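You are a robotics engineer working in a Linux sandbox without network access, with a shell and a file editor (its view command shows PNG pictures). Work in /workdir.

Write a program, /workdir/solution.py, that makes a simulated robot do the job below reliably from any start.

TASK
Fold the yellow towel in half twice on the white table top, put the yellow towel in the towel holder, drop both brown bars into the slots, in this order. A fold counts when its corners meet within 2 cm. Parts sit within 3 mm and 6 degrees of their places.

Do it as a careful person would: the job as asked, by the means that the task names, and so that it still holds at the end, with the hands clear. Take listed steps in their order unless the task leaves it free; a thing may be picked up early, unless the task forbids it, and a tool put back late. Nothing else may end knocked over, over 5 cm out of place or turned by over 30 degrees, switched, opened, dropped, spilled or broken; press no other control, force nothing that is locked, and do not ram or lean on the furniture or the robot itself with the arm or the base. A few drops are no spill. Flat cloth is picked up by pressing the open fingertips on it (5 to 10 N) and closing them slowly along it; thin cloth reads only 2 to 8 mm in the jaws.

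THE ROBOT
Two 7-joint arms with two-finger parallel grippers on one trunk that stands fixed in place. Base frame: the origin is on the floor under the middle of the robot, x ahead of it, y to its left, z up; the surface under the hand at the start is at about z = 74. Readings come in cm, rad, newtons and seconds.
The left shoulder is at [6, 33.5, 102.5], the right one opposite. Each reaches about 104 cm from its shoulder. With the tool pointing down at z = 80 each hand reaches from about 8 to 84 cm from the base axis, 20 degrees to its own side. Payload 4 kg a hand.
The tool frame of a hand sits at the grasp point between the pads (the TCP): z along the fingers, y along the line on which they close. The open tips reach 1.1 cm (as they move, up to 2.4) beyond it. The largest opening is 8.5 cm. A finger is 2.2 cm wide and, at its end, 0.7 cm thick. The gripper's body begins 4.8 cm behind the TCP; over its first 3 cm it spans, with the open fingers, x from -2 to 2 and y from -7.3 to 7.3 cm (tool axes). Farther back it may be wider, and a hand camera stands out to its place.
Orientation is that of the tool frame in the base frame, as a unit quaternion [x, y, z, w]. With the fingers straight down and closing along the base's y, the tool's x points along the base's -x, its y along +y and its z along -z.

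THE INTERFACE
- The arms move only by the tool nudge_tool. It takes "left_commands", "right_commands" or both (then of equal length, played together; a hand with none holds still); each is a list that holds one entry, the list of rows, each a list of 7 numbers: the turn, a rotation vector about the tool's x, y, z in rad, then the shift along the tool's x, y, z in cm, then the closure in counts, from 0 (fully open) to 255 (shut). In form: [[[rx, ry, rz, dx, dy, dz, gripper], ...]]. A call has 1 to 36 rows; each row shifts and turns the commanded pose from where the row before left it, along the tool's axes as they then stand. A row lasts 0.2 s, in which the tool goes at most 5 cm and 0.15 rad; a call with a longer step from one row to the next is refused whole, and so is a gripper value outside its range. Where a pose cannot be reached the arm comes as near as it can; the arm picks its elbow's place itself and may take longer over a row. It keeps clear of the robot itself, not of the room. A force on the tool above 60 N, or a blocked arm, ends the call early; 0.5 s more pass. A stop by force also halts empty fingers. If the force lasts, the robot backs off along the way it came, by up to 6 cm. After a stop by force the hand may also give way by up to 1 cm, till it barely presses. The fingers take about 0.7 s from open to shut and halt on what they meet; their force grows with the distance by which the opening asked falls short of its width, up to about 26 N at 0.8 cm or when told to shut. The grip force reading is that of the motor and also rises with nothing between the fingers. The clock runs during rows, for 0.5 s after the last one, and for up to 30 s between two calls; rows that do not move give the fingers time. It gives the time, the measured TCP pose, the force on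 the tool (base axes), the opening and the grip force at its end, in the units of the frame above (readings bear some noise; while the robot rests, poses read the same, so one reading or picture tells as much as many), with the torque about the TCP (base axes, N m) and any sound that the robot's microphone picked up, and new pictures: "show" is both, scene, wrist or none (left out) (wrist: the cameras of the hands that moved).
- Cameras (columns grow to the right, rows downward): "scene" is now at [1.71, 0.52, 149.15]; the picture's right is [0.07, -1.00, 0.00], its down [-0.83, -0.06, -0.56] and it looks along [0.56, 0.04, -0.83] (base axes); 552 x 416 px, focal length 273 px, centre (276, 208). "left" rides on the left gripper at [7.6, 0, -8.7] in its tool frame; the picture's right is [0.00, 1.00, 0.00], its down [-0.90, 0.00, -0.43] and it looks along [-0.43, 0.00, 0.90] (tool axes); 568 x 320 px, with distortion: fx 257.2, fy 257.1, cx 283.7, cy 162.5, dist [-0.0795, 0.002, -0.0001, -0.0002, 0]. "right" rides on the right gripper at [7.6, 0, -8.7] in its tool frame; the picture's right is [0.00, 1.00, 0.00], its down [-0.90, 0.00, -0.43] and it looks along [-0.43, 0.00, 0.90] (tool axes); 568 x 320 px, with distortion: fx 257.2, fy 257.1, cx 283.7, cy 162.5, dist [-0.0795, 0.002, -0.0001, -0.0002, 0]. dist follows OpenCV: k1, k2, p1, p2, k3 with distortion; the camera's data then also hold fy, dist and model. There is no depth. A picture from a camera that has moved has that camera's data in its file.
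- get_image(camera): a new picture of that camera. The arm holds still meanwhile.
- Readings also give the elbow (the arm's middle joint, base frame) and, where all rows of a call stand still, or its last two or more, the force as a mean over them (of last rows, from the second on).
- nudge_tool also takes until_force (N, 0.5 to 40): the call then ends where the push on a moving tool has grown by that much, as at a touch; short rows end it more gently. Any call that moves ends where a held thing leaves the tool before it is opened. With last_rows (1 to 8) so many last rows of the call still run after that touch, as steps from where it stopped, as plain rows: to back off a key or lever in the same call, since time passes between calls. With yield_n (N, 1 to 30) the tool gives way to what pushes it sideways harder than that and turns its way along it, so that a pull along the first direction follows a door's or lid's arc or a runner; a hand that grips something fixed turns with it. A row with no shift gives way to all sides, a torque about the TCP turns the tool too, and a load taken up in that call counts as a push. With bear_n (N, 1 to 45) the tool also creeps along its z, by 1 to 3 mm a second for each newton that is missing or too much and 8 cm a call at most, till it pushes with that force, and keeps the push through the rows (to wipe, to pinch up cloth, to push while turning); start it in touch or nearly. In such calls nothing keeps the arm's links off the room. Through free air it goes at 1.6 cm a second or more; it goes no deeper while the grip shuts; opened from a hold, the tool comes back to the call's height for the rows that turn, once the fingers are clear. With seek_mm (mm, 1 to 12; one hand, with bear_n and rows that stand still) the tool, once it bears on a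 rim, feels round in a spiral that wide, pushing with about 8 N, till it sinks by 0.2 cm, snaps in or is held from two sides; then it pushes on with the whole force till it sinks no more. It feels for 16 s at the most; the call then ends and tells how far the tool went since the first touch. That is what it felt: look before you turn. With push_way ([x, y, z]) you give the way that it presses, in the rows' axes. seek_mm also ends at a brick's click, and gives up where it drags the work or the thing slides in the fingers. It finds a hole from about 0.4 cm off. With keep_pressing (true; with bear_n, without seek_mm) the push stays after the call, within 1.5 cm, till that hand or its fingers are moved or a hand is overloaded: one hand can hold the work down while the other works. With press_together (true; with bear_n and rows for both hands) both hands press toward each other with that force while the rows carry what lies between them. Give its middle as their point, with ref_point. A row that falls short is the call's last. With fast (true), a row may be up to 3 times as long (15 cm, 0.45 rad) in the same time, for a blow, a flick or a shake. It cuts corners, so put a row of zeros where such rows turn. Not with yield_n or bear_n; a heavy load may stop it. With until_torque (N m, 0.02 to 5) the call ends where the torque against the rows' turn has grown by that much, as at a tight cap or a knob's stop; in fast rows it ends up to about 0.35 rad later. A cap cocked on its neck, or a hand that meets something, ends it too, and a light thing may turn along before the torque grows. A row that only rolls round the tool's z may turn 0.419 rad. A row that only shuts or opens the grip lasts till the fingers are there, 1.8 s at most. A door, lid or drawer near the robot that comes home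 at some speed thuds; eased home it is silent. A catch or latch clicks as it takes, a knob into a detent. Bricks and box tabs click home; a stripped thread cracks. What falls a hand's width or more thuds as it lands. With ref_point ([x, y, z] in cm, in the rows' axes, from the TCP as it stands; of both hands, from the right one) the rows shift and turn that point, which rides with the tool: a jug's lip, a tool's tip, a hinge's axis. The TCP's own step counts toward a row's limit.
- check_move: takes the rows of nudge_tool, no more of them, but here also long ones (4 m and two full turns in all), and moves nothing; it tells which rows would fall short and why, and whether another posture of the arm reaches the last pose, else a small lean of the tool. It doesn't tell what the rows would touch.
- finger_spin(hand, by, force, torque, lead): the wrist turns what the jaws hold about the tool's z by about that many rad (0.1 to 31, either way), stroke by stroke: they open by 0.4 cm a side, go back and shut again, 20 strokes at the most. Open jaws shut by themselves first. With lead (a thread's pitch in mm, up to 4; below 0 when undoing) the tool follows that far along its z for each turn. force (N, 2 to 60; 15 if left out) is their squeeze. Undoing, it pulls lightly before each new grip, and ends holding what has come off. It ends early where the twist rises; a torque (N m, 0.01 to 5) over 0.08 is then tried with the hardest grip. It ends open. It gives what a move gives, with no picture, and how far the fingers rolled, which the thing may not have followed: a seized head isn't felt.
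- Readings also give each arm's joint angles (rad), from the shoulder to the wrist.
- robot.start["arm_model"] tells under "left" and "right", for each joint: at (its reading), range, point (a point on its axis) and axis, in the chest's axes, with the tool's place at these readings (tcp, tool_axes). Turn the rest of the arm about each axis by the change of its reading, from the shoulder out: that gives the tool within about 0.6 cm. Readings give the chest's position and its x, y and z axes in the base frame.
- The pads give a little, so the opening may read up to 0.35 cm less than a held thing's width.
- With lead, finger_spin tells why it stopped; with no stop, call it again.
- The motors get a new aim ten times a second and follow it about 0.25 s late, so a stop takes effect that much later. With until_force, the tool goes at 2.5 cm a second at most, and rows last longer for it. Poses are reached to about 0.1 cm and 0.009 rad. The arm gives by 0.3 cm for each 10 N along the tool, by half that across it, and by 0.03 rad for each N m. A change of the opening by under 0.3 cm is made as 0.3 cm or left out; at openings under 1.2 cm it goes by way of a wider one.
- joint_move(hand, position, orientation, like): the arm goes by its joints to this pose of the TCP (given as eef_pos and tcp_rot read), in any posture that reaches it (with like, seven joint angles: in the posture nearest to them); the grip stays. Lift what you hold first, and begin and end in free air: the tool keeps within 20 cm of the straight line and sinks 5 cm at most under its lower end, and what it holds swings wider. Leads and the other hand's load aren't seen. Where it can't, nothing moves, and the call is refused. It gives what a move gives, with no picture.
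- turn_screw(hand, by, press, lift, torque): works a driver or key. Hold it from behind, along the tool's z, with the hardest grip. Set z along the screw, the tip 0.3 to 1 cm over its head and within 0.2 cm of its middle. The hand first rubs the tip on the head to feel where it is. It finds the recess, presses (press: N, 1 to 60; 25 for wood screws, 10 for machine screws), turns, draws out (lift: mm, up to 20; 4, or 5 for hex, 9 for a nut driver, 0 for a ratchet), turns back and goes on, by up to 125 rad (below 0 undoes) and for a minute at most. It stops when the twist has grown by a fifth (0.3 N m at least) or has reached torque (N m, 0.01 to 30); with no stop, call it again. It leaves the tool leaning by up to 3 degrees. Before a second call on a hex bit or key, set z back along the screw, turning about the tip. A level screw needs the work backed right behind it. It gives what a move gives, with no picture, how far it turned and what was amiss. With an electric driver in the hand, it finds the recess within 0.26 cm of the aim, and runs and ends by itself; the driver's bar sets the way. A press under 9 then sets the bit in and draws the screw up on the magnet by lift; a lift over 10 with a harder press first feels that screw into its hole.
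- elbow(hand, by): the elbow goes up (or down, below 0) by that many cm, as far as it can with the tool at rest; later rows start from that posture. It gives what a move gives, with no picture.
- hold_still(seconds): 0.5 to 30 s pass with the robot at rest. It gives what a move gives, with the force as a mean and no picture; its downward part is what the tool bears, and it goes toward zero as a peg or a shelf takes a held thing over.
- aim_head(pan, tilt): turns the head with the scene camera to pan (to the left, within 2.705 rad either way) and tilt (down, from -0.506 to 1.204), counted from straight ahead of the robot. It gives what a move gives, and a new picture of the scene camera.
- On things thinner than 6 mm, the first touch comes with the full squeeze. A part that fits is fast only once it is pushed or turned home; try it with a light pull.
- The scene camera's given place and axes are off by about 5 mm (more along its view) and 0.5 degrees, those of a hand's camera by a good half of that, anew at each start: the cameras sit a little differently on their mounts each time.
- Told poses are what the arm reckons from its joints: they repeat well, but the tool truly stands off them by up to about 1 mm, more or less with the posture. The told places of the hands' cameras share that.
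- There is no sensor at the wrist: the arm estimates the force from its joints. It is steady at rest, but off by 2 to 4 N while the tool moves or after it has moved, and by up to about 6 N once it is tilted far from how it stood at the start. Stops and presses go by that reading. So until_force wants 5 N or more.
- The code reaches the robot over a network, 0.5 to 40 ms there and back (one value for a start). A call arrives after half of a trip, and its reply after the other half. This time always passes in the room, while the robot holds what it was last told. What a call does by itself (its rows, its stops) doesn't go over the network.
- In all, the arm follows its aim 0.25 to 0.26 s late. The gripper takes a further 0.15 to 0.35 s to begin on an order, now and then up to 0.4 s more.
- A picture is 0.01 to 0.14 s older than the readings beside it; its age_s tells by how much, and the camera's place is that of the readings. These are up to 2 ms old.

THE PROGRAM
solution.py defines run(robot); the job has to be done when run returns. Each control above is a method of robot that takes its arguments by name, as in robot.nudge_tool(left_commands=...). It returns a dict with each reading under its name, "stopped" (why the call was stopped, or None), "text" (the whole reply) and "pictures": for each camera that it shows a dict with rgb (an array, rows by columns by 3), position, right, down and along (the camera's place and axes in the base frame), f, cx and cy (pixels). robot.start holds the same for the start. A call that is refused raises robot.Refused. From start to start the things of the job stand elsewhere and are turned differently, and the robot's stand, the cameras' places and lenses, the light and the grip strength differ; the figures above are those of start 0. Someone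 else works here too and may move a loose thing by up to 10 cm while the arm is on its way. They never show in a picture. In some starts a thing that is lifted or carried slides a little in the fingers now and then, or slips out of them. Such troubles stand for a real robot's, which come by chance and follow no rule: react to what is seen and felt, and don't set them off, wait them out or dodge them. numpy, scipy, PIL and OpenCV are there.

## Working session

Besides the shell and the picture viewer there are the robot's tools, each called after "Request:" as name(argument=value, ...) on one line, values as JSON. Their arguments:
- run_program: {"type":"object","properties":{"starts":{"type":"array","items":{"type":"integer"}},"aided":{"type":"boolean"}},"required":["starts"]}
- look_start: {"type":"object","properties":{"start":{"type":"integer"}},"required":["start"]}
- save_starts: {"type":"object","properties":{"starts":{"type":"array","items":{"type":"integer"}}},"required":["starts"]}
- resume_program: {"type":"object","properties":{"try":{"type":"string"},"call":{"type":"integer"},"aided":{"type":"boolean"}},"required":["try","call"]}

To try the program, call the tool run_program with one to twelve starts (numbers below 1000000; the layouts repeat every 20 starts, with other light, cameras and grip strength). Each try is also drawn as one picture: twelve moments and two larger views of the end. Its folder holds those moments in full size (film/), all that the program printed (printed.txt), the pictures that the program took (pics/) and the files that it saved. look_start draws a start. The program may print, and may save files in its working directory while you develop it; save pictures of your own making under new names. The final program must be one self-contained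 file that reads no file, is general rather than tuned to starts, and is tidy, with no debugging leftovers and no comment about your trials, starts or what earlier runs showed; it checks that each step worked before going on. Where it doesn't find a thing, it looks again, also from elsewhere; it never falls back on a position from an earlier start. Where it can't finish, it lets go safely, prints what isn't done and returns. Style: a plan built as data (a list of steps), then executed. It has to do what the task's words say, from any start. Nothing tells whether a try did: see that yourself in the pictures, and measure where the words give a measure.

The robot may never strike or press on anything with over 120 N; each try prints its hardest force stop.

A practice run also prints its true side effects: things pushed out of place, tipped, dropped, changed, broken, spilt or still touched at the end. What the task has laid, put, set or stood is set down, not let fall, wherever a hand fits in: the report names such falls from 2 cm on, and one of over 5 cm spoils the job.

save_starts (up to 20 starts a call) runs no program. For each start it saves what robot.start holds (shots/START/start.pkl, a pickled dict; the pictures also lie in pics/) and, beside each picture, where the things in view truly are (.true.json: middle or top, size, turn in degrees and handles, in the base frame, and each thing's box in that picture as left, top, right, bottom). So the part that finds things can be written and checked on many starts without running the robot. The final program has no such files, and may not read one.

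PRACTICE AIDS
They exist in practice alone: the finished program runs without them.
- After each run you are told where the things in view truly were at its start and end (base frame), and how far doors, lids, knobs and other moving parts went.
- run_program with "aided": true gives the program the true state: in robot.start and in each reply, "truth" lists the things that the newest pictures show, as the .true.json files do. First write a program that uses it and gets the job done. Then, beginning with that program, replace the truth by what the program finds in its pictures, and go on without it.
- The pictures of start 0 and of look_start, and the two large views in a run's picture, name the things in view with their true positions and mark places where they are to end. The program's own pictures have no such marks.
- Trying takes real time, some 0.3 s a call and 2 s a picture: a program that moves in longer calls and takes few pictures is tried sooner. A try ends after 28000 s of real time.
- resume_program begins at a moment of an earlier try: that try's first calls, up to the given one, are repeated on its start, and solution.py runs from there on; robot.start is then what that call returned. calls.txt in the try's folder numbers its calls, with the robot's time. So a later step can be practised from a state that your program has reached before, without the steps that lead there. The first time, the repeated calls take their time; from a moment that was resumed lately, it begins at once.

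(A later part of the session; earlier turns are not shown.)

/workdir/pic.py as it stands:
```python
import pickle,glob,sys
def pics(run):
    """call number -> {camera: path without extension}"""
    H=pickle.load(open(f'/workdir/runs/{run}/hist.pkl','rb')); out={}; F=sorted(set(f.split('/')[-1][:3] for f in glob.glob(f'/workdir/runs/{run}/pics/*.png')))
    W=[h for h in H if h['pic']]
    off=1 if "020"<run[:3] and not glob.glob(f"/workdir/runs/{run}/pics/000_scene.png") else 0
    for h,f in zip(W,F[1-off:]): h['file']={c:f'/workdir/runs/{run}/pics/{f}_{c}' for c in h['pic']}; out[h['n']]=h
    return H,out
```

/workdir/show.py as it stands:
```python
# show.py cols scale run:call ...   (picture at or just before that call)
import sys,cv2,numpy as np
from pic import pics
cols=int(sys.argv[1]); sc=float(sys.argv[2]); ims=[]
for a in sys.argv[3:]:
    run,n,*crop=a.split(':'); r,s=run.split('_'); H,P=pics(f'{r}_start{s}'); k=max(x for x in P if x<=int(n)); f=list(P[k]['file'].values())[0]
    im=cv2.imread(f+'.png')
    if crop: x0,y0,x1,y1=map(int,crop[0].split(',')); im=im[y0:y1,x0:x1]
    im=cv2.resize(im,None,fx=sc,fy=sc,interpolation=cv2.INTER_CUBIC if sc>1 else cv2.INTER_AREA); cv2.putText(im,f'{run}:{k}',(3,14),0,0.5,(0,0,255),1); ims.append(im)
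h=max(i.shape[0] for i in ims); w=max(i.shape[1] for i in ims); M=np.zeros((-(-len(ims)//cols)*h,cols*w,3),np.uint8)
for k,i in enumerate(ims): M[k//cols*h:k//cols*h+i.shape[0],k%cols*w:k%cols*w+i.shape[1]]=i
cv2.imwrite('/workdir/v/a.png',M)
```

Request:
run_program(starts=[32,33,34,35,36,37,38,39,44,45,49,50], aided=true)

```text
start 32: the program ran to its end; ended at 200 s after 102 calls; force stops 0; side effects: none; picture: runs/061_start32/film.png
truly, at the start (base frame, cm): yellow towel middle [55.0, 3.5, 74.1], its own corners [[69.6, 24.3, 74.1], [40.4, 24.3, 74.1], [40.4, -17.1, 74.1], [69.7, -17.4, 74.1]], 99% lying open; white table top top [68.5, -16.5, 74.0], turned 90.0 degrees; towel holder top [54.0, 40.5, 74.8], turned 90.0 degrees; holder bar middle [62.2, -23.7, 75.0], turned 174.0 degrees; holder bar middle [50.9, -30.8, 75.0], turned 169.0 degrees; teal mailer left inner wall middle [48.5, -38.8, 74.1], turned to 0.0 degrees (shut 90.0, open 0.0); teal mailer left wall top middle [48.5, -41.7, 74.1], turned to 0.0 degrees (shut 90.0, open 0.0); towel holder middle [54.0, 40.5, 77.0], turned -90.0 degrees; teal mailer left outer wall middle [48.5, -44.7, 74.1], turned to -0.0 degrees (shut 90.0, open 0.0); teal mailer left back ear middle [56.4, -45.4, 74.1], turned to 0.0 degrees (shut 90.0, open 0.0); teal mailer left front ear middle [40.6, -45.4, 74.1], turned to -0.0 degrees (shut 90.0, open 0.0); teal mailer left lid wing middle [64.6, -46.6, 74.1], turned to 0.0 degrees (shut 90.0, open 0.0)
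truly, at the end (base frame, cm): yellow towel middle [54.0, 40.6, 75.3], its own corners [[43.8, 46.6, 75.5], [44.3, 47.8, 74.9], [44.5, 48.1, 75.0], [44.6, 48.2, 75.4]], 26% lying open; towel holder top [54.0, 40.5, 74.8], turned 90.0 degrees; towel holder middle [54.0, 40.5, 77.0], turned -90.0 degrees
truly, parts that move: teal mailer left inner wall turns from 90 (shut) to 0 (open) degrees: 0 at the start, 0 to 0 on the way, 0 at the end; teal mailer left wall top turns from 90 (shut) to 0 (open) degrees: 0 at the start, 0 to 0 on the way, 0 at the end; teal mailer left outer wall turns from 90 (shut) to 0 (open) degrees: -0 at the start, -0 to -0 on the way, -0 at the end; teal mailer left back ear turns from 90 (shut) to 0 (open) degrees: 0 at the start, 0 to 0 on the way, 0 at the end; teal mailer left front ear turns from 90 (shut) to 0 (open) degrees: -0 at the start, -0 to -0 on the way, -0 at the end; teal mailer left lid wing turns from 90 (shut) to 0 (open) degrees: 0 at the start, 0 to 0 on the way, 0 at the end; teal mailer front wall turns from 90 (shut) to 0 (open) degrees: 0 at the start, 0 to 0 on the way, 0 at the end; teal mailer right front ear turns from 90 (shut) to 0 (open) degrees: -0 at the start, -0 to -0 on the way, -0 at the end
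Done.

start 33: the program ran to its end; ended at 157 s after 75 calls; force stops 0; side effects: none; picture: runs/061_start33/film.png
truly, at the start (base frame, cm): yellow towel middle [55.1, -5.0, 74.1], its own corners [[71.3, 14.7, 74.1], [42.1, 16.8, 74.1], [39.0, -24.5, 74.1], [68.2, -26.9, 74.1]], 100% lying open; white table top top [63.5, -26.5, 74.0], turned 90.0 degrees; towel holder top [49.0, 30.5, 74.8], turned 90.0 degrees; holder bar middle [43.9, -32.1, 75.0], turned 178.0 degrees; holder bar middle [52.3, -42.3, 75.0], turned 153.0 degrees; towel holder middle [49.0, 30.5, 77.0], turned -90.0 degrees; teal mailer left inner wall middle [43.5, -48.8, 74.1], turned to 0.0 degrees (shut 90.0, open 0.0); teal mailer left wall top middle [43.5, -51.7, 74.1], turned to 0.0 degrees (shut 90.0, open 0.0); teal mailer left back ear middle [51.4, -55.4, 74.1], turned to 0.0 degrees (shut 90.0, open 0.0); teal mailer left outer wall middle [43.5, -54.7, 74.1], turned to -0.0 degrees (shut 90.0, open 0.0); teal mailer left lid wing middle [59.6, -56.6, 74.1], turned to 0.0 degrees (shut 90.0, open 0.0); teal mailer left front ear middle [35.6, -55.4, 74.1], turned to -0.0 degrees (shut 90.0, open 0.0)
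truly, at the end (base frame, cm): yellow towel middle [49.4, 3.3, 74.4], its own corners [[39.0, 10.2, 74.1], [39.1, 9.0, 74.1], [39.9, 10.3, 74.2], [42.7, 11.7, 74.1]], 29% lying open; white table top top [63.5, -26.5, 74.0], turned 90.0 degrees; towel holder top [49.0, 30.5, 74.8], turned 90.0 degrees; holder bar middle [43.9, -32.1, 75.0], turned 178.0 degrees; holder bar middle [52.3, -42.3, 75.0], turned 153.0 degrees; teal mailer right front ear middle [35.6, -76.6, 74.1], turned to -0.0 degrees (shut 90.0, open 0.0); teal mailer front wall middle [35.5, -66.0, 74.1], turned to 0.0 degrees (shut 90.0, open 0.0); towel holder middle [49.0, 30.5, 77.0], turned -90.0 degrees; teal mailer right outer wall middle [43.5, -77.2, 74.1], turned to -0.0 degrees (shut 90.0, open 0.0); teal mailer right wall top middle [43.5, -80.2, 74.1], turned to 0.0 degrees (shut 90.0, open 0.0); teal mailer right inner wall middle [43.5, -83.1, 74.1], turned to 0.0 degrees (shut 90.0, open 0.0)
truly, parts that move: teal mailer left inner wall turns from 90 (shut) to 0 (open) degrees: 0 at the start, 0 to 0 on the way, 0 at the end; teal mailer left wall top turns from 90 (shut) to 0 (open) degrees: 0 at the start, 0 to 0 on the way, 0 at the end; teal mailer left back ear turns from 90 (shut) to 0 (open) degrees: 0 at the start, 0 to 0 on the way, 0 at the end; teal mailer left outer wall turns from 90 (shut) to 0 (open) degrees: -0 at the start, -0 to -0 on the way, -0 at the end; teal mailer left lid wing turns from 90 (shut) to 0 (open) degrees: 0 at the start, 0 to 0 on the way, 0 at the end; teal mailer left front ear turns from 90 (shut) to 0 (open) degrees: -0 at the start, -0 to -0 on the way, -0 at the end; teal mailer front wall turns from 90 (shut) to 0 (open) degrees: 0 at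 the start, 0 to 0 on the way, 0 at the end; teal mailer back wall turns from 90 (shut) to 0 (open) degrees: -0 at the start, -0 to -0 on the way, -0 at the end
Not done: fold the towel in half again; put the towel in the holder

start 34: the program ran to its end; ended at 130 s after 55 calls; force stops 0; side effects: none; picture: runs/061_start34/film.png
truly, at the start (base frame, cm): yellow towel middle [55.0, -1.2, 74.1], its own corners [[72.2, 17.6, 74.1], [43.1, 21.3, 74.1], [37.9, -19.8, 74.1], [66.9, -23.7, 74.1]], 100% lying open; white table top top [63.5, -21.5, 74.0], turned 90.0 degrees; towel holder top [49.0, 35.5, 74.8], turned 90.0 degrees; holder bar middle [47.3, -28.1, 75.0], turned -175.0 degrees; holder bar middle [59.0, -37.7, 75.0], turned 164.0 degrees; teal mailer left inner wall middle [43.5, -43.8, 74.1], turned to 0.0 degrees (shut 90.0, open 0.0); towel holder middle [49.0, 35.5, 77.0], turned -90.0 degrees; teal mailer left wall top middle [43.5, -46.7, 74.1], turned to 0.0 degrees (shut 90.0, open 0.0); teal mailer left outer wall middle [43.5, -49.7, 74.1], turned to -0.0 degrees (shut 90.0, open 0.0); teal mailer left back ear middle [51.4, -50.4, 74.1], turned to 0.0 degrees (shut 90.0, open 0.0); teal mailer left front ear middle [35.6, -50.4, 74.1], turned to -0.0 degrees (shut 90.0, open 0.0); teal mailer left lid wing middle [59.6, -51.6, 74.1], turned to 0.0 degrees (shut 90.0, open 0.0)
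truly, at the end (base frame, cm): yellow towel middle [49.2, 4.6, 74.3], its own corners [[38.8, 19.6, 74.3], [39.8, -10.3, 74.1], [41.0, -10.9, 74.1], [39.2, 18.7, 74.1]], 48% lying open; white table top top [63.5, -21.5, 74.0], turned 90.0 degrees; towel holder top [49.0, 35.5, 74.8], turned 90.0 degrees; holder bar middle [47.3, -28.1, 75.0], turned -175.0 degrees; holder bar middle [59.0, -37.7, 75.0], turned 164.0 degrees; teal mailer right front ear middle [35.6, -71.6, 74.1], turned to -0.0 degrees (shut 90.0, open 0.0); teal mailer front wall middle [35.5, -61.0, 74.1], turned to 0.0 degrees (shut 90.0, open 0.0); towel holder middle [49.0, 35.5, 77.0], turned -90.0 degrees; teal mailer right inner wall middle [43.5, -78.1, 74.1], turned to 0.0 degrees (shut 90.0, open 0.0); teal mailer right wall top middle [43.5, -75.2, 74.1], turned to 0.0 degrees (shut 90.0, open 0.0)
truly, parts that move: teal mailer left inner wall turns from 90 (shut) to 0 (open) degrees: 0 at the start, 0 to 0 on the way, 0 at the end; teal mailer left wall top turns from 90 (shut) to 0 (open) degrees: 0 at the start, 0 to 0 on the way, 0 at the end; teal mailer left outer wall turns from 90 (shut) to 0 (open) degrees: -0 at the start, -0 to -0 on the way, -0 at the end; teal mailer left back ear turns from 90 (shut) to 0 (open) degrees: 0 at the start, 0 to 0 on the way, 0 at the end; teal mailer left front ear turns from 90 (shut) to 0 (open) degrees: -0 at the start, -0 to -0 on the way, -0 at the end; teal mailer left lid wing turns from 90 (shut) to 0 (open) degrees: 0 at the start, 0 to 0 on the way, 0 at the end; teal mailer front wall turns from 90 (shut) to 0 (open) degrees: 0 at the start, 0 to 0 on the way, 0 at the end; teal mailer right front ear turns from 90 (shut) to 0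 (open) degrees: -0 at the start, -0 to -0 on the way, -0 at the end
fold the towel in half: a hand fell short of its pose
Not done: fold the towel in half; fold the towel in half again; put the towel in the holder

start 35: the program ran to its end; ended at 161 s after 75 calls; force stops 0; side effects: none; picture: runs/061_start35/film.png
truly, at the start (base frame, cm): yellow towel middle [53.8, 6.5, 74.1], its own corners [[68.4, 27.3, 74.1], [39.2, 27.3, 74.1], [39.2, -14.1, 74.1], [68.5, -14.4, 74.1]], 100% lying open; white table top top [63.5, -16.5, 74.0], turned 90.0 degrees; towel holder top [49.0, 40.5, 74.8], turned 90.0 degrees; holder bar middle [49.8, -19.5, 75.0], turned -179.0 degrees; holder bar middle [53.5, -28.3, 75.0], turned 12.0 degrees; towel holder middle [49.0, 40.5, 77.0], turned -90.0 degrees; teal mailer left inner wall middle [43.5, -38.8, 74.1], turned to 0.0 degrees (shut 90.0, open 0.0)
truly, at the end (base frame, cm): yellow towel middle [49.0, 13.1, 74.7], its own corners [[39.3, 20.6, 74.5], [39.1, 19.3, 74.1], [39.5, 20.2, 74.2], [39.6, 20.7, 74.4]], 23% lying open; white table top top [63.5, -16.5, 74.0], turned 90.0 degrees; towel holder top [49.0, 40.5, 74.8], turned 90.0 degrees; holder bar middle [49.8, -19.5, 75.0], turned -179.0 degrees; holder bar middle [53.5, -28.3, 75.0], turned 12.0 degrees; teal mailer right front ear middle [35.6, -66.6, 74.1], turned to -0.0 degrees (shut 90.0, open 0.0); towel holder middle [49.0, 40.5, 77.0], turned -90.0 degrees; teal mailer front wall middle [35.5, -56.0, 74.1], turned to 0.0 degrees (shut 90.0, open 0.0); teal mailer right inner wall middle [43.5, -73.2, 74.1], turned to 0.0 degrees (shut 90.0, open 0.0)
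truly, parts that move: teal mailer left inner wall turns from 90 (shut) to 0 (open) degrees: 0 at the start, 0 to 0 on the way, 0 at the end; teal mailer front wall turns from 90 (shut) to 0 (open) degrees: 0 at the start, 0 to 0 on the way, 0 at the end; teal mailer right front ear turns from 90 (shut) to 0 (open) degrees: -0 at the start, -0 to -0 on the way, -0 at the end; teal mailer right outer wall turns from 90 (shut) to 0 (open) degrees: -0 at the start, -0 to -0 on the way, -0 at the end; teal mailer left front ear turns from 90 (shut) to 0 (open) degrees: -0 at the start, -0 to -0 on the way, -0 at the end; teal mailer right wall top turns from 90 (shut) to 0 (open) degrees: 0 at the start, 0 to 0 on the way, 0 at the end; teal mailer left outer wall turns from 90 (shut) to 0 (open) degrees: -0 at the start, -0 to -0 on the way, -0 at the end; teal mailer back wall turns from 90 (shut) to 0 (open) degrees: -0 at the start, -0 to -0 on the way, -0 at the end
Not done: fold the towel in half again; put the towel in the holder

start 36: the program ran to its end; ended at 213 s after 102 calls; force stops 0; side effects: none; picture: runs/061_start36/film.png
truly, at the start (base frame, cm): yellow towel middle [43.5, 0.1, 74.1], its own corners [[58.2, 20.9, 74.1], [28.9, 20.9, 74.1], [28.8, -20.4, 74.1], [58.1, -20.8, 74.1]], 99% lying open; white table top top [58.5, -21.5, 74.0], turned 90.0 degrees; towel holder top [44.0, 35.5, 74.8], turned 90.0 degrees; holder bar middle [53.2, -25.1, 75.0], turned 180.0 degrees; holder bar middle [56.6, -37.9, 75.0], turned 20.0 degrees; towel holder middle [44.0, 35.5, 77.0], turned -90.0 degrees; teal mailer left inner wall middle [38.5, -43.8, 74.1], turned to 0.0 degrees (shut 90.0, open 0.0); teal mailer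 left wall top middle [38.5, -46.7, 74.1], turned to 0.0 degrees (shut 90.0, open 0.0); teal mailer left back ear middle [46.4, -50.4, 74.1], turned to 0.0 degrees (shut 90.0, open 0.0); teal mailer left lid wing middle [54.6, -51.6, 74.1], turned to 0.0 degrees (shut 90.0, open 0.0); teal mailer left outer wall middle [38.5, -49.7, 74.1], turned to -0.0 degrees (shut 90.0, open 0.0)
truly, at the end (base frame, cm): yellow towel middle [43.7, 35.9, 75.5], its own corners [[33.6, 41.8, 75.4], [33.9, 43.0, 74.9], [33.8, 42.3, 75.1], [33.8, 42.4, 75.3]], 25% lying open; towel holder top [44.0, 35.5, 74.8], turned 90.0 degrees; teal mailer right front ear middle [30.6, -71.6, 74.1], turned to -0.0 degrees (shut 90.0, open 0.0); teal mailer front wall middle [30.5, -61.0, 74.1], turned to 0.0 degrees (shut 90.0, open 0.0); teal mailer right inner wall middle [38.5, -78.2, 74.1], turned to 0.0 degrees (shut 90.0, open 0.0); towel holder middle [44.0, 35.5, 77.0], turned -90.0 degrees; teal mailer right wall top middle [38.5, -75.2, 74.1], turned to 0.0 degrees (shut 90.0, open 0.0); teal mailer right outer wall middle [38.5, -72.2, 74.1], turned to -0.0 degrees (shut 90.0, open 0.0); teal mailer middle [38.5, -61.0, 74.1], turned -90.0 degrees
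truly, parts that move: teal mailer left inner wall turns from 90 (shut) to 0 (open) degrees: 0 at the start, 0 to 0 on the way, 0 at the end; teal mailer left wall top turns from 90 (shut) to 0 (open) degrees: 0 at the start, 0 to 0 on the way, 0 at the end; teal mailer left back ear turns from 90 (shut) to 0 (open) degrees: 0 at the start, 0 to 0 on the way, 0 at the end; teal mailer left lid wing turns from 90 (shut) to 0 (open) degrees: 0 at the start, 0 to 0 on the way, 0 at the end; teal mailer left outer wall turns from 90 (shut) to 0 (open) degrees: -0 at the start, -0 to -0 on the way, -0 at the end; teal mailer front wall turns from 90 (shut) to 0 (open) degrees: 0 at the start, 0 to 0 on the way, 0 at the end; teal mailer left front ear turns from 90 (shut) to 0 (open) degrees: -0 at the start, -0 to -0 on the way, -0 at the end; teal mailer back wall turns from 90 (shut) to 0 (open) degrees: -0 at the start, -0 to -0 on the way, -0 at the end
Done.

start 37: the program ran to its end; ended at 115 s after 51 calls; force stops 0; side effects: none; picture: runs/061_start37/film.png
truly, at the start (base frame, cm): yellow towel middle [51.5, -1.2, 74.1], its own corners [[61.2, 22.3, 74.1], [32.8, 15.8, 74.1], [41.8, -24.5, 74.1], [70.4, -18.3, 74.1]], 100% lying open; white table top top [58.5, -21.5, 74.0], turned 90.0 degrees; towel holder top [44.0, 35.5, 74.8], turned 90.0 degrees; holder bar middle [52.3, -28.3, 75.0], turned 177.0 degrees; holder bar middle [44.3, -38.2, 75.0], turned 167.0 degrees; towel holder middle [44.0, 35.5, 77.0], turned -90.0 degrees; teal mailer left inner wall middle [38.5, -43.8, 74.1], turned to 0.0 degrees (shut 90.0, open 0.0)
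truly, at the end (base frame, cm): yellow towel middle [49.5, 5.7, 74.3], its own corners [[39.8, 21.1, 74.1], [38.6, -8.8, 74.1], [40.1, -8.7, 74.1], [41.5, 20.9, 74.1]], 48% lying open; white table top top [58.5, -21.5, 74.0], turned 90.0 degrees; towel holder top [44.0, 35.5, 74.8], turned 90.0 degrees; holder bar middle [52.3, -28.3, 75.0], turned 177.0 degrees; holder bar middle [44.3, -38.2, 75.0], turned 167.0 degrees; teal mailer right front ear middle [30.6, -71.6, 74.1], turned to -0.0 degrees (shut 90.0, open 0.0); teal mailer front wall middle [30.5, -61.0, 74.1], turned to 0.0 degrees (shut 90.0, open 0.0); teal mailer right inner wall middle [38.5, -78.2, 74.1], turned to 0.0 degrees (shut 90.0, open 0.0); teal mailer right wall top middle [38.5, -75.2, 74.1], turned to 0.0 degrees (shut 90.0, open 0.0); towel holder middle [44.0, 35.5, 77.0], turned -90.0 degrees; teal mailer right outer wall middle [38.5, -72.3, 74.1], turned to -0.0 degrees (shut 90.0, open 0.0); teal mailer left front ear middle [30.6, -50.4, 74.1], turned to -0.0 degrees (shut 90.0, open 0.0); teal mailer middle [38.5, -61.0, 74.1], turned -90.0 degrees
truly, parts that move: teal mailer left inner wall turns from 90 (shut) to 0 (open) degrees: 0 at the start, 0 to 0 on the way, 0 at the end; teal mailer front wall turns from 90 (shut) to 0 (open) degrees: 0 at the start, 0 to 0 on the way, 0 at the end; teal mailer left outer wall turns from 90 (shut) to 0 (open) degrees: -0 at the start, -0 to -0 on the way, -0 at the end; teal mailer left front ear turns from 90 (shut) to 0 (open) degrees: -0 at the start, -0 to -0 on the way, -0 at the end; teal mailer back wall turns from 90 (shut) to 0 (open) degrees: -0 at the start, -0 to -0 on the way, -0 at the end; teal mailer left wall top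 turns from 90 (shut) to 0 (open) degrees: 0 at the start, 0 to 0 on the way, 0 at the end; teal mailer left back ear turns from 90 (shut) to 0 (open) degrees: 0 at the start, 0 to 0 on the way, 0 at the end; teal mailer right outer wall turns from 90 (shut) to 0 (open) degrees: -0 at the start, -0 to -0 on the way, -0 at the end
Not done: fold the towel in half; fold the towel in half again; put the towel in the holder

start 38: the program ran to its end; ended at 206 s after 102 calls; force stops 0; side effects: none; picture: runs/061_start38/film.png
truly, at the start (base frame, cm): yellow towel middle [38.2, 4.9, 74.1], its own corners [[54.9, 24.1, 74.1], [25.8, 27.1, 74.1], [21.5, -14.0, 74.1], [50.6, -17.4, 74.1]], 100% lying open; white table top top [53.5, -16.5, 74.0], turned 90.0 degrees; towel holder top [39.0, 40.5, 74.8], turned 90.0 degrees; holder bar middle [48.7, -23.0, 75.0], turned 176.0 degrees; holder bar middle [47.7, -30.1, 75.0], turned -177.0 degrees; towel holder middle [39.0, 40.5, 77.0], turned -90.0 degrees; teal mailer left inner wall middle [33.5, -38.8, 74.1], turned to 0.0 degrees (shut 90.0, open 0.0); teal mailer left lid wing middle [49.6, -46.6, 74.1], turned to 0.0 degrees (shut 90.0, open 0.0); teal mailer left back ear middle [41.4, -45.4, 74.1], turned to 0.0 degrees (shut 90.0, open 0.0); teal mailer left wall top middle [33.5, -41.8, 74.1], turned to 0.0 degrees (shut 90.0, open 0.0); teal mailer left outer wall middle [33.5, -44.7, 74.1], turned to -0.0 degrees (shut 90.0, open 0.0)
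truly, at the end (base frame, cm): yellow towel middle [38.9, 40.4, 75.4], its own corners [[28.4, 46.3, 75.4], [29.2, 47.5, 74.9], [29.4, 47.9, 75.0], [29.5, 48.1, 75.4]], 26% lying open; towel holder top [39.0, 40.5, 74.8], turned 90.0 degrees; teal mailer right front ear middle [25.6, -66.6, 74.1], turned to -0.0 degrees (shut 90.0, open 0.0); teal mailer right inner wall middle [33.5, -73.2, 74.1], turned to 0.0 degrees (shut 90.0, open 0.0); teal mailer right wall top middle [33.5, -70.2, 74.1], turned to 0.0 degrees (shut 90.0, open 0.0); teal mailer right outer wall middle [33.5, -67.2, 74.1], turned to -0.0 degrees (shut 90.0, open 0.0); filter lever middle [28.6, -101.0, 74.9], turned -120.0 degrees; sesame brittle packet middle [38.5, -83.2, 75.3], turned -2.0 degrees; towel holder middle [39.0, 40.5, 77.0], turned -90.0 degrees; teal mailer middle [33.5, -56.0, 74.1], turned -90.0 degrees
truly, parts that move: teal mailer left inner wall turns from 90 (shut) to 0 (open) degrees: 0 at the start, 0 to 0 on the way, 0 at the end; teal mailer left lid wing turns from 90 (shut) to 0 (open) degrees: 0 at the start, 0 to 0 on the way, 0 at the end; teal mailer left back ear turns from 90 (shut) to 0 (open) degrees: 0 at the start, 0 to 0 on the way, 0 at the end; teal mailer left wall top turns from 90 (shut) to 0 (open) degrees: 0 at the start, 0 to 0 on the way, 0 at the end; teal mailer left outer wall turns from 90 (shut) to 0 (open) degrees: -0 at the start, -0 to -0 on the way, -0 at the end; teal mailer back wall turns from 90 (shut) to 0 (open) degrees: -0 at the start, -0 to -0 on the way, -0 at the end; teal mailer right outer wall turns from 90 (shut) to 0 (open) degrees: -0 at the start, -0 to -0 on the way, -0 at the end; teal mailer right back ear turns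 from 90 (shut) to 0 (open) degrees: 0 at the start, 0 to 0 on the way, 0 at the end
Done.

start 39: the program ran to its end; ended at 216 s after 106 calls; force stops 0; side effects: none; picture: runs/061_start39/film.png
truly, at the start (base frame, cm): yellow towel middle [51.5, -7.7, 74.1], its own corners [[64.4, 14.3, 74.1], [35.2, 11.8, 74.1], [38.6, -29.4, 74.1], [67.8, -27.3, 74.1]], 100% lying open; white table top top [68.5, -26.5, 74.0], turned 90.0 degrees; towel holder top [54.0, 30.5, 74.8], turned 90.0 degrees; holder bar middle [63.5, -36.1, 75.0], turned 171.0 degrees; holder bar middle [63.6, -43.4, 75.0], turned -178.0 degrees; towel holder middle [54.0, 30.5, 77.0], turned -90.0 degrees; teal mailer left inner wall middle [48.5, -48.8, 74.1], turned to 0.0 degrees (shut 90.0, open 0.0); teal mailer left wall top middle [48.5, -51.7, 74.1], turned to 0.0 degrees (shut 90.0, open 0.0); teal mailer left outer wall middle [48.5, -54.7, 74.1], turned to -0.0 degrees (shut 90.0, open 0.0)
truly, at the end (base frame, cm): yellow towel middle [53.9, 29.8, 75.8], its own corners [[43.3, 36.4, 75.3], [44.7, 35.3, 74.9], [44.8, 36.3, 75.0], [44.2, 36.3, 75.2]], 20% lying open; towel holder top [54.0, 30.5, 74.8], turned 90.0 degrees; towel holder middle [54.0, 30.5, 77.0], turned -90.0 degrees; teal mailer right front ear middle [40.6, -76.6, 74.1], turned to -0.0 degrees (shut 90.0, open 0.0); teal mailer front wall middle [40.5, -66.0, 74.1], turned to 0.0 degrees (shut 90.0, open 0.0)
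truly, parts that move: teal mailer left inner wall turns from 90 (shut) to 0 (open) degrees: 0 at the start, 0 to 0 on the way, 0 at the end; teal mailer left wall top turns from 90 (shut) to 0 (open) degrees: 0 at the start, 0 to 0 on the way, 0 at the end; teal mailer left outer wall turns from 90 (shut) to 0 (open) degrees: -0 at the start, -0 to -0 on the way, -0 at the end; teal mailer left front ear turns from 90 (shut) to 0 (open) degrees: -0 at the start, -0 to -0 on the way, -0 at the end; teal mailer front wall turns from 90 (shut) to 0 (open) degrees: 0 at the start, 0 to 0 on the way, 0 at the end; teal mailer right front ear turns from 90 (shut) to 0 (open) degrees: -0 at the start, -0 to -0 on the way, -0 at the end; teal mailer left back ear turns from 90 (shut) to 0 (open) degrees: 0 at the start, 0 to 0 on the way, 0 at the end; teal mailer back wall turns from 90 (shut) to 0 (open) degrees: -0 at the start, -0 to -0 on the way, -0 at the end
fold the towel in half: a hand fell short of its pose
Done.

start 44: the program ran to its end; ended at 113 s after 53 calls; force stops 0; side effects: none; picture: runs/061_start44/film.png
truly, at the start (base frame, cm): yellow towel middle [45.0, -6.5, 74.1], its own corners [[59.6, 14.3, 74.1], [30.4, 14.3, 74.1], [30.4, -27.1, 74.1], [59.7, -27.4, 74.1]], 99% lying open; white table top top [58.5, -26.5, 74.0], turned 90.0 degrees; towel holder top [44.0, 30.5, 74.8], turned 90.0 degrees; holder bar middle [41.3, -28.9, 75.0], turned 180.0 degrees; holder bar middle [40.6, -39.2, 75.0], turned 151.0 degrees; towel holder middle [44.0, 30.5, 77.0], turned -90.0 degrees; teal mailer left inner wall middle [38.5, -48.8, 74.1], turned to 0.0 degrees (shut 90.0, open 0.0); teal mailer left wall top middle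 [38.5, -51.7, 74.1], turned to 0.0 degrees (shut 90.0, open 0.0)
truly, at the end (base frame, cm): yellow towel middle [49.0, 0.7, 74.3], its own corners [[39.6, 16.2, 74.1], [38.7, -13.8, 74.2], [39.2, -13.9, 74.1], [41.7, 14.3, 74.1]], 47% lying open; white table top top [58.5, -26.5, 74.0], turned 90.0 degrees; towel holder top [44.0, 30.5, 74.8], turned 90.0 degrees; holder bar middle [41.3, -28.9, 75.0], turned 180.0 degrees; holder bar middle [40.6, -39.2, 75.0], turned 151.0 degrees; teal mailer right front ear middle [30.6, -76.6, 74.1], turned to -0.0 degrees (shut 90.0, open 0.0); teal mailer front wall middle [30.5, -66.0, 74.1], turned to 0.0 degrees (shut 90.0, open 0.0); towel holder middle [44.0, 30.5, 77.0], turned -90.0 degrees; teal mailer right outer wall middle [38.5, -77.2, 74.1], turned to -0.0 degrees (shut 90.0, open 0.0); teal mailer right wall top middle [38.5, -80.2, 74.1], turned to 0.0 degrees (shut 90.0, open 0.0); teal mailer left front ear middle [30.6, -55.4, 74.1], turned to -0.0 degrees (shut 90.0, open 0.0); teal mailer right inner wall middle [38.5, -83.2, 74.1], turned to 0.0 degrees (shut 90.0, open 0.0); teal mailer middle [38.5, -66.0, 74.1], turned -90.0 degrees
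truly, parts that move: teal mailer left inner wall turns from 90 (shut) to 0 (open) degrees: 0 at the start, 0 to 0 on the way, 0 at the end; teal mailer left wall top turns from 90 (shut) to 0 (open) degrees: 0 at the start, 0 to 0 on the way, 0 at the end; teal mailer left outer wall turns from 90 (shut) to 0 (open) degrees: -0 at the start, -0 to -0 on the way, -0 at the end; teal mailer left front ear turns from 90 (shut) to 0 (open) degrees: -0 at the start, -0 to -0 on the way, -0 at the end; teal mailer front wall turns from 90 (shut) to 0 (open) degrees: 0 at the start, 0 to 0 on the way, 0 at the end; teal mailer left back ear turns from 90 (shut) to 0 (open) degrees: 0 at the start, 0 to 0 on the way, 0 at the end; teal mailer back wall turns from 90 (shut) to 0 (open) degrees: -0 at the start, -0 to -0 on the way, -0 at the end; teal mailer left lid wing turns from 90 (shut) to 0 (open) degrees: 0 at the start, 0 to 0 on the way, 0 at the end
fold the towel in half: a hand fell short of its pose
Not done: fold the towel in half; fold the towel in half again; put the towel in the holder

start 45: the program ran to its end; ended at 206 s after 102 calls; force stops 0; side effects: none; picture: runs/061_start45/film.png
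truly, at the start (base frame, cm): yellow towel middle [50.0, 3.5, 74.1], its own corners [[64.7, 24.3, 74.1], [35.4, 24.3, 74.1], [35.3, -17.1, 74.1], [64.6, -17.4, 74.1]], 99% lying open; white table top top [63.5, -16.5, 74.0], turned 90.0 degrees; towel holder top [49.0, 40.5, 74.8], turned 90.0 degrees; holder bar middle [42.3, -20.3, 75.0], turned -175.0 degrees; holder bar middle [54.1, -27.4, 75.0], turned -167.0 degrees; towel holder middle [49.0, 40.5, 77.0], turned -90.0 degrees; teal mailer left inner wall middle [43.5, -38.8, 74.1], turned to 0.0 degrees (shut 90.0, open 0.0)
truly, at the end (base frame, cm): yellow towel middle [48.1, 40.8, 75.7], its own corners [[37.7, 45.2, 75.4], [36.7, 45.4, 74.9], [37.2, 45.9, 75.0], [38.5, 46.7, 75.3]], 23% lying open; towel holder top [49.0, 40.5, 74.8], turned 90.0 degrees; teal mailer right front ear middle [35.6, -66.6, 74.1], turned to -0.0 degrees (shut 90.0, open 0.0); towel holder middle [49.0, 40.5, 77.0], turned -90.0 degrees; teal mailer front wall middle [35.5, -56.0, 74.1], turned to 0.0 degrees (shut 90.0, open 0.0); teal mailer right inner wall middle [43.5, -73.2, 74.1], turned to 0.0 degrees (shut 90.0, open 0.0)
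truly, parts that move: teal mailer left inner wall turns from 90 (shut) to 0 (open) degrees: 0 at the start, 0 to 0 on the way, 0 at the end; teal mailer front wall turns from 90 (shut) to 0 (open) degrees: 0 at the start, 0 to 0 on the way, 0 at the end; teal mailer right front ear turns from 90 (shut) to 0 (open) degrees: -0 at the start, -0 to -0 on the way, -0 at the end; teal mailer right outer wall turns from 90 (shut) to 0 (open) degrees: -0 at the start, -0 to -0 on the way, -0 at the end; teal mailer left front ear turns from 90 (shut) to 0 (open) degrees: -0 at the start, -0 to -0 on the way, -0 at the end; teal mailer right wall top turns from 90 (shut) to 0 (open) degrees: 0 at the start, 0 to 0 on the way, 0 at the end; teal mailer left outer wall turns from 90 (shut) to 0 (open) degrees: -0 at the start, -0 to -0 on the way, -0 at the end; teal mailer back wall turns from 90 (shut) to 0 (open) degrees: -0 at the start, -0 to -0 on the way, -0 at the end
Done.

start 49: the program ran to its end; ended at 153 s after 75 calls; force stops 0; side effects: none; picture: runs/061_start49/film.png
truly, at the start (base frame, cm): yellow towel middle [43.0, -4.9, 74.1], its own corners [[57.6, 16.0, 74.1], [28.3, 15.8, 74.1], [28.4, -25.6, 74.1], [57.7, -25.7, 74.1]], 99% lying open; white table top top [58.5, -26.5, 74.0], turned 90.0 degrees; towel holder top [44.0, 30.5, 74.8], turned 90.0 degrees; holder bar middle [38.5, -34.3, 75.0], turned -172.0 degrees; holder bar middle [43.5, -41.4, 75.0], turned -4.0 degrees; towel holder middle [44.0, 30.5, 77.0], turned -90.0 degrees; teal mailer left inner wall middle [38.5, -48.8, 74.1], turned to 0.0 degrees (shut 90.0, open 0.0); teal mailer left wall top middle [38.5, -51.7, 74.1], turned to 0.0 degrees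 (shut 90.0, open 0.0); teal mailer left back ear middle [46.4, -55.4, 74.1], turned to 0.0 degrees (shut 90.0, open 0.0); teal mailer left outer wall middle [38.5, -54.7, 74.1], turned to -0.0 degrees (shut 90.0, open 0.0); teal mailer left lid wing middle [54.6, -56.6, 74.1], turned to 0.0 degrees (shut 90.0, open 0.0); teal mailer left front ear middle [30.6, -55.4, 74.1], turned to -0.0 degrees (shut 90.0, open 0.0)
truly, at the end (base frame, cm): yellow towel middle [49.0, 3.3, 74.4], its own corners [[38.6, 10.1, 74.3], [38.8, 9.3, 74.1], [39.1, 9.9, 74.2], [40.8, 12.8, 74.3]], 28% lying open; white table top top [58.5, -26.5, 74.0], turned 90.0 degrees; towel holder top [44.0, 30.5, 74.8], turned 90.0 degrees; holder bar middle [38.5, -34.3, 75.0], turned -172.0 degrees; holder bar middle [43.5, -41.4, 75.0], turned -4.0 degrees; teal mailer right front ear middle [30.6, -76.6, 74.1], turned to -0.0 degrees (shut 90.0, open 0.0); teal mailer front wall middle [30.5, -66.0, 74.1], turned to 0.0 degrees (shut 90.0, open 0.0); towel holder middle [44.0, 30.5, 77.0], turned -90.0 degrees; teal mailer right outer wall middle [38.5, -77.2, 74.1], turned to -0.0 degrees (shut 90.0, open 0.0); teal mailer right wall top middle [38.5, -80.2, 74.1], turned to 0.0 degrees (shut 90.0, open 0.0); teal mailer right inner wall middle [38.5, -83.2, 74.1], turned to 0.0 degrees (shut 90.0, open 0.0); teal mailer middle [38.5, -66.0, 74.1], turned -90.0 degrees
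truly, parts that move: teal mailer left inner wall turns from 90 (shut) to 0 (open) degrees: 0 at the start, 0 to 0 on the way, 0 at the end; teal mailer left wall top turns from 90 (shut) to 0 (open) degrees: 0 at the start, 0 to 0 on the way, 0 at the end; teal mailer left back ear turns from 90 (shut) to 0 (open) degrees: 0 at the start, 0 to 0 on the way, 0 at the end; teal mailer left outer wall turns from 90 (shut) to 0 (open) degrees: -0 at the start, -0 to -0 on the way, -0 at the end; teal mailer left lid wing turns from 90 (shut) to 0 (open) degrees: 0 at the start, 0 to 0 on the way, 0 at the end; teal mailer left front ear turns from 90 (shut) to 0 (open) degrees: -0 at the start, -0 to -0 on the way, -0 at the end; teal mailer front wall turns from 90 (shut) to 0 (open) degrees: 0 at the start, 0 to 0 on the way, 0 at the end; teal mailer back wall turns from 90 (shut) to 0 (open) degrees: -0 at the start, -0 to -0 on the way, -0 at the end
Not done: fold the towel in half again; put the towel in the holder

start 50: the program ran to its end; ended at 207 s after 102 calls; force stops 0; side effects: none; picture: runs/061_start50/film.png
truly, at the start (base frame, cm): yellow towel middle [49.3, -10.2, 74.1], its own corners [[62.6, 11.5, 74.1], [33.4, 9.6, 74.1], [36.0, -31.7, 74.1], [65.3, -30.1, 74.1]], 100% lying open; white table top top [63.5, -31.5, 74.0], turned 90.0 degrees; towel holder top [49.0, 25.5, 74.8], turned 90.0 degrees; holder bar middle [46.4, -37.8, 75.0], turned -172.0 degrees; holder bar middle [46.1, -45.5, 75.0], turned -175.0 degrees; towel holder middle [49.0, 25.5, 77.0], turned -90.0 degrees; teal mailer left inner wall middle [43.5, -53.8, 74.1], turned to 0.0 degrees (shut 90.0, open 0.0); teal mailer left wall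 top middle [43.5, -56.7, 74.1], turned to 0.0 degrees (shut 90.0, open 0.0); teal mailer left outer wall middle [43.5, -59.7, 74.1], turned to -0.0 degrees (shut 90.0, open 0.0); teal mailer left back ear middle [51.4, -60.4, 74.1], turned to 0.0 degrees (shut 90.0, open 0.0)
truly, at the end (base frame, cm): yellow towel middle [49.2, 25.4, 75.5], its own corners [[38.6, 31.6, 75.2], [38.4, 31.4, 74.9], [40.2, 33.0, 74.9], [39.5, 31.5, 75.2]], 26% lying open; towel holder top [49.0, 25.5, 74.8], turned 90.0 degrees; teal mailer right front ear middle [35.6, -81.6, 74.1], turned to -0.0 degrees (shut 90.0, open 0.0); teal mailer front wall middle [35.5, -71.0, 74.1], turned to 0.0 degrees (shut 90.0, open 0.0); towel holder middle [49.0, 25.5, 77.0], turned -90.0 degrees; teal mailer right outer wall middle [43.5, -82.2, 74.1], turned to -0.0 degrees (shut 90.0, open 0.0)
truly, parts that move: teal mailer left inner wall turns from 90 (shut) to 0 (open) degrees: 0 at the start, 0 to 0 on the way, 0 at the end; teal mailer left wall top turns from 90 (shut) to 0 (open) degrees: 0 at the start, 0 to 0 on the way, 0 at the end; teal mailer left outer wall turns from 90 (shut) to 0 (open) degrees: -0 at the start, -0 to -0 on the way, -0 at the end; teal mailer left back ear turns from 90 (shut) to 0 (open) degrees: 0 at the start, 0 to 0 on the way, 0 at the end; teal mailer left front ear turns from 90 (shut) to 0 (open) degrees: -0 at the start, -0 to -0 on the way, -0 at the end; teal mailer front wall turns from 90 (shut) to 0 (open) degrees: 0 at the start, 0 to 0 on the way, 0 at the end; teal mailer back wall turns from 90 (shut) to 0 (open) degrees: -0 at the start, -0 to -0 on the way, -0 at the end; teal mailer right front ear turns from 90 (shut) to 0 (open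) degrees: -0 at the start, -0 to -0 on the way, -0 at the end
Done.
```

```bash
cd /workdir; python3 t17.py 061 | cut -c1-170; grep "PRINT\|STOP" runs/061*/log.txt | grep -v Done| cut -c10-140
```

```text
061_start32 VAR pass
    F1 lat R -0.03 L -0.04 in 1.3 1.5 g0.23/0.32 take [1.7 1.6 1.9 1.7] far [0.4 0.0] near [0.4 0.5] skew 0.1
    F2 lat R  0.14/-0.11 L  0.14 in 2.3/1.9 g0.32/0.48 take [3.1 3.3 3.1 3.0] y [0.2 -0.5 -1.3] x [0.2 0.2 -0.2] M 1.6
    T  in [1.5 1.7 1.3 1.3] len [7.2 5.9 6.7 7.4] g0.69/0.60 take [0.4 -1.3 -1.2 -1.1] y [1.6 1.5 1.2] x [0.8 0.7 0.5] M 1.8
061_start33 VAR pass
    F1 lat R -0.17 L -0.12 in 1.5 1.4 g0.23/0.47 take [2.0 1.5 1.8 1.6] far [0.7 0.0] near [0.5 0.3] skew -0.2
    F2 lat R  0.04/-0.12 L  0.04 in 2.1/1.5 g0.47/0.52 take [3.2 3.2 3.1 2.4] y [1.5 0.1 -1.2] x [3.7 0.9 0.1] M 4.5
061_start34 VAR FIRST_GAP=8.0; FIRST_LAY=FIRST_LAY._replace(hang=17.2,tilts_last=(30,30),low=1.2,release=2.4)
    F1 lat R -0.32 L -0.20 in 1.4 1.5 g0.39/0.48 take [3.9 3.5 4.2 3.7] far [0.4 -0.9] near [1.2 -0.6] skew 1.0
061_start35 VAR FIRST_GAP=8.0; FIRST_LAY=FIRST_LAY._replace(hang=17.2,tilts_last=(30,30),low=1.2,release=2.4)
    F1 lat R  0.05 L  0.02 in 1.4 1.7 g0.40/0.43 take [3.8 3.3 4.4 3.8] far [0.3 -0.2] near [0.5 0.1] skew 0.4
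    F2 lat R -0.02/ 0.04 L -0.02 in 2.0/1.6 g0.20/0.65 take [3.0 3.7 3.4 2.9] y [0.1 -0.4 -1.3] x [0.3 0.2 -0.2] M 1.5
061_start36 VAR pass
    F1 lat R -0.29 L -0.24 in 1.4 1.6 g0.50/0.25 take [1.8 1.6 1.7 1.6] far [0.3 -0.1] near [0.6 0.4] skew 0.0
    F2 lat R  0.14/-0.01 L  0.14 in 2.2/1.8 g0.61/0.47 take [3.0 3.2 3.1 2.7] y [0.1 -0.2 -1.0] x [0.2 0.7 0.2] M 1.1
    T  in [1.5 1.3 0.8 1.3] len [7.3 6.3 7.1 7.4] g0.79/1.08 take [0.3 0.1 0.1 0.1] y [0.6 0.5 1.2] x [0.2 0.2 0.3] M 1.3
061_start37 VAR FIRST_GAP=8.0; FIRST_LAY=FIRST_LAY._replace(hang=17.2,tilts_last=(30,30),low=1.2,release=2.4)
    F1 lat R  0.11 L -0.09 in 1.6 1.4 g0.44/0.44 take [4.7 3.5 4.2 3.6] far [1.7 -0.2] near [1.5 0.1] skew -1.2
061_start38 VAR pass
    F1 lat R -0.21 L -0.03 in 1.4 1.6 g0.24/0.24 take [1.7 1.6 1.8 1.6] far [0.5 0.0] near [0.5 0.5] skew 0.2
    F2 lat R  0.16/-0.09 L  0.16 in 2.1/1.6 g0.53/0.59 take [2.9 3.3 3.3 2.8] y [0.4 -0.1 -0.7] x [0.6 0.8 0.3] M 1.2
    T  in [2.0 1.6 1.2 1.4] len [6.8 6.1 6.7 7.2] g0.94/0.66 take [0.2 -1.0 -0.9 -1.1] y [1.8 1.6 1.2] x [1.1 1.0 0.8] M 2.1
061_start39 VAR FIRST_GAP=8.0; FIRST_LAY=FIRST_LAY._replace(hang=17.2,tilts_last=(30,30),low=1.2,release=2.4)
    F1 lat R -0.04 L -0.02 in 1.5 1.5 g0.39/0.39 take [3.4 4.0 3.6 3.3] far [0.3 -0.2] near [0.9 0.2] skew 0.2
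    F2 lat R  0.12/ 0.12 L  0.12 in 2.2/1.6 g0.48/0.53 take [3.0 3.2 3.2 2.9] y [0.1 -0.5 -1.3] x [0.7 1.5 0.7] M 1.6
    T  in [1.5 0.8 -0.0 0.8] len [7.3 6.0 6.7 7.4] g0.85/0.69 take [0.2 -0.2 -0.2 0.1] y [-0.1 -0.1 -1.1] x [0.9 1.5 1.4] M 1.8
061_start44 VAR FIRST_GAP=8.0; FIRST_LAY=FIRST_LAY._replace(hang=17.2,tilts_last=(30,30),low=1.2,release=2.4)
    F1 lat R -0.15 L -0.23 in 1.4 1.5 g0.48/0.38 take [3.7 3.4 3.9 3.8] far [2.1 -1.9] near [0.5 -0.1] skew -0.9
061_start45 VAR pass
    F1 lat R -0.01 L  0.10 in 1.6 1.5 g0.25/0.25 take [1.7 1.7 2.4 1.7] far [0.9 0.4] near [0.3 0.7] skew 1.7
    F2 lat R  0.40/-0.12 L  0.40 in 2.4/1.8 g0.43/0.76 take [3.5 3.4 3.2 3.1] y [1.3 1.2 0.5] x [1.1 0.7 0.1] M 1.7
    T  in [2.2 2.1 1.6 1.2] len [5.9 6.4 7.1 7.2] g0.94/0.72 take [0.6 0.5 0.5 0.5] y [1.5 0.7 0.2] x [0.8 -0.5 -1.0] M 2.3
061_start49 VAR pass
    F1 lat R -0.01 L -0.07 in 1.6 1.4 g0.23/0.23 take [1.8 1.5 1.8 1.7] far [0.5 0.0] near [0.3 0.3] skew 0.1
    F2 lat R  0.20/ 0.05 L  0.20 in 2.4/2.0 g0.47/0.47 take [3.2 3.2 3.2 3.0] y [2.7 -0.2 -0.8] x [2.2 0.5 0.2] M 4.0
061_start50 VAR pass
    F1 lat R  0.01 L -0.08 in 1.5 1.6 g0.25/0.47 take [1.8 1.7 2.5 1.6] far [0.5 -1.4] near [1.7 -0.9] skew -0.2
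    F2 lat R  0.12/ 1.26 L  0.12 in 2.1/1.0 g0.35/1.07 take [3.2 3.3 3.4 2.8] y [-0.4 -0.2 -0.2] x [1.1 1.9 0.4] M 2.6
    T  in [1.9 1.5 -0.0 0.8] len [6.7 6.5 6.5 6.3] g1.07/0.80 take [0.0 0.2 -1.3 -0.2] y [-0.1 1.4 -0.2] x [0.9 1.6 -0.2] M 2.4
start33/log.txt:  PRINT Not done: fold the towel in half again; put the towel in the holder
start34/log.txt:  PRINT fold the towel in half: a hand fell short of its pose
start34/log.txt:  PRINT Not done: fold the towel in half; fold the towel in half again; put the towel in the holder
start35/log.txt:  PRINT Not done: fold the towel in half again; put the towel in the holder
start37/log.txt:  PRINT Not done: fold the towel in half; fold the towel in half again; put the towel in the holder
start39/log.txt:  PRINT fold the towel in half: a hand fell short of its pose
start44/log.txt:  PRINT fold the towel in half: a hand fell short of its pose
start44/log.txt:  PRINT Not done: fold the towel in half; fold the towel in half again; put the towel in the holder
start49/log.txt:  PRINT Not done: fold the towel in half again; put the towel in the holder
```

```bash
cd /workdir && for s in 33 49 45 50; do grep "hang\|towel sides" runs/061_start$s/log.txt | cut -c1-150; done; python3 show.py 4 0.95 061_33:56:100,40,470,280 061_33:58:100,40,470,280 061_33:68:100,20,470,260 061_49:56:100,40,470,280 061_49:58:100,40,470,280 061_49:68:100,20,470,260 061_45:32:100,40,470,280 061_45:34:100,40,470,280 061_50:32:100,40,470,280 061_50:34:100,40,470,280 061_49:32:100,40,470,280 061_49:34:100,40,470,280
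```

```text
 #24 towel sides [28.5,41.7,29.8,41.5] mid-err [-0.1,-0.0] own [[-3.1,-41.6,0.0],[-32.3,-39.2,0.0],[-29.2,2.1,0.0]] F1 41.7 41.4 M 50.9 top 75.0
   #34 hang [[-0.3,-1.0,0.1],[-29.7,0.6,0.6],[-29.7,1.3,0.5]] gaps 0.23 0.23 20.8 20.5
 #44 towel sides [20.2,29.5,20.6,29.2] mid-err [-0.1,-0.2] own [[0.7,0.0,-0.1],[0.3,-29.7,-0.1],[-0.2,-30.0,0.1]] F1 0.7 0.6 M 30.0 top 75.4
 #48 towel sides [20.3,29.6,20.6,29.2] mid-err [-0.1,-0.2] own [[0.7,0.0,-0.1],[0.3,-29.7,-0.1],[-0.2,-30.0,0.1]] F1 0.7 0.6 M 30.0 top 75.4
   #58 hang [[2.5,-0.8,-3.3],[0.9,-1.6,-0.2],[0.3,-1.8,0.0]] gaps 0.47 0.39 2.2 20.9
 #68 towel sides [20.9,18.5,20.5,14.7] mid-err [-0.1,0.7] own [[3.7,1.5,0.0],[0.9,0.1,0.1],[0.1,-1.2,0.0]] F1 4.0 1.5 M 4.5 top 76.0
 #24 towel sides [28.4,41.6,30.1,41.6] mid-err [0.1,0.1] own [[0.1,-41.7,0.0],[-29.2,-41.6,0.0],[-29.3,-0.2,0.0]] F1 41.7 41.4 M 50.9 top 75.0
   #34 hang [[-0.3,-1.3,0.0],[-29.6,-0.2,0.6],[-29.7,0.0,0.6]] gaps 0.23 0.23 44.9 44.6
 #44 towel sides [20.0,29.7,20.8,29.4] mid-err [0.1,0.1] own [[0.5,0.0,-0.1],[0.4,-29.7,-0.1],[0.1,-30.0,0.1]] F1 0.5 0.5 M 30.0 top 75.3
 #48 towel sides [20.0,29.7,20.8,29.3] mid-err [0.0,0.1] own [[0.5,0.0,-0.1],[0.4,-29.7,-0.1],[0.1,-30.0,0.1]] F1 0.5 0.5 M 30.0 top 75.3
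   #58 hang [[2.1,-0.7,-3.0],[0.6,-2.0,-0.1],[0.2,-2.3,0.0]] gaps 0.47 0.35 6.7 44.5
 #68 towel sides [21.0,17.7,20.5,14.7] mid-err [-0.4,0.1] own [[2.2,2.7,0.0],[0.5,-0.2,-0.1],[0.2,-0.8,-0.2]] F1 3.5 0.7 M 4.0 top 75.8
 #24 towel sides [28.5,41.7,30.0,41.4] mid-err [-0.0,0.2] own [[-0.1,-41.7,0.0],[-29.4,-41.4,0.0],[-29.3,0.0,0.0]] F1 41.7 41.4 M 50.9 top 75.0
   #34 hang [[0.5,-0.2,0.0],[-28.8,0.6,0.9],[-28.2,3.9,2.1]] gaps 0.25 0.25 30.0 29.5
 #44 towel sides [20.6,30.1,20.2,29.2] mid-err [0.0,0.2] own [[0.9,0.4,-0.2],[2.0,-29.1,-0.2],[1.7,-29.8,0.0]] F1 1.0 0.8 M 30.2 top 75.3
 #48 towel sides [20.4,30.1,20.3,29.2] mid-err [0.0,0.2] own [[0.9,0.4,-0.2],[2.0,-29.1,-0.2],[1.7,-29.8,0.0]] F1 1.0 0.8 M 30.2 top 75.3
   #58 hang [[0.9,-0.9,-1.1],[0.6,-1.5,-1.1],[0.1,-1.7,-1.0]] gaps 0.4 0.47 3.2 29.6
 #68 towel sides [20.6,15.2,20.7,14.8] mid-err [-0.2,0.4] own [[1.1,1.3,0.0],[0.7,1.2,-0.3],[0.1,0.5,-0.4]] F1 1.7 0.9 M 1.7 top 76.4
 #72 towel sides [20.6,15.2,20.7,14.8] mid-err [-0.2,0.4] own [[1.1,1.3,0.0],[0.7,1.2,-0.3],[0.1,0.5,-0.4]] F1 1.7 0.9 M 1.7 top 76.4
   #82 hang [[0.6,-0.5,-1.6],[0.3,-2.7,-1.6],[0.0,-3.2,-1.6]] gaps 0.83 0.72 26.8 27.4
 #24 towel sides [28.4,41.8,30.2,41.5] mid-err [-0.1,0.1] own [[2.7,-41.6,0.0],[-26.6,-43.2,0.0],[-29.2,-1.9,0.0]] F1 41.7 41.4 M 50.9 top 75.0
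   #34 hang [[-1.6,-1.8,-0.1],[-31.0,-3.1,0.8],[-29.6,-3.2,-0.8]] gaps 0.25 0.2 38.6 37.7
 #44 towel sides [20.5,29.5,19.7,28.4] mid-err [-0.3,0.1] own [[0.5,-1.4,-0.1],[1.5,-30.9,-0.1],[-0.2,-30.0,-0.1]] F1 1.5 1.9 M 30.9 top 76.0
 #48 towel sides [20.5,29.3,19.6,29.6] mid-err [-0.2,-0.1] own [[0.5,-1.4,-0.1],[1.5,-30.9,-0.1],[-0.2,-30.0,-0.1]] F1 1.5 1.9 M 30.9 top 76.0
   #58 hang [[1.2,-2.2,0.3],[1.8,-3.0,-1.3],[-0.3,-2.8,0.0]] gaps 0.35 1.07 16.1 36.0
 #68 towel sides [20.6,14.4,21.0,14.6] mid-err [-0.1,-0.1] own [[1.1,-0.4,-0.3],[1.9,-0.2,-1.8],[0.4,-0.2,-1.8]] F1 1.2 1.5 M 2.6 top 76.9
 #72 towel sides [20.5,14.5,21.0,14.6] mid-err [-0.1,-0.1] own [[1.1,-0.4,-0.3],[1.9,-0.2,-1.8],[0.4,-0.2,-1.8]] F1 1.2 1.5 M 2.6 top 76.9
   #82 hang [[0.9,-0.4,0.2],[1.5,-1.7,-1.3],[-0.1,-0.2,-0.2]] gaps 0.88 0.8 33.8 18.8
```

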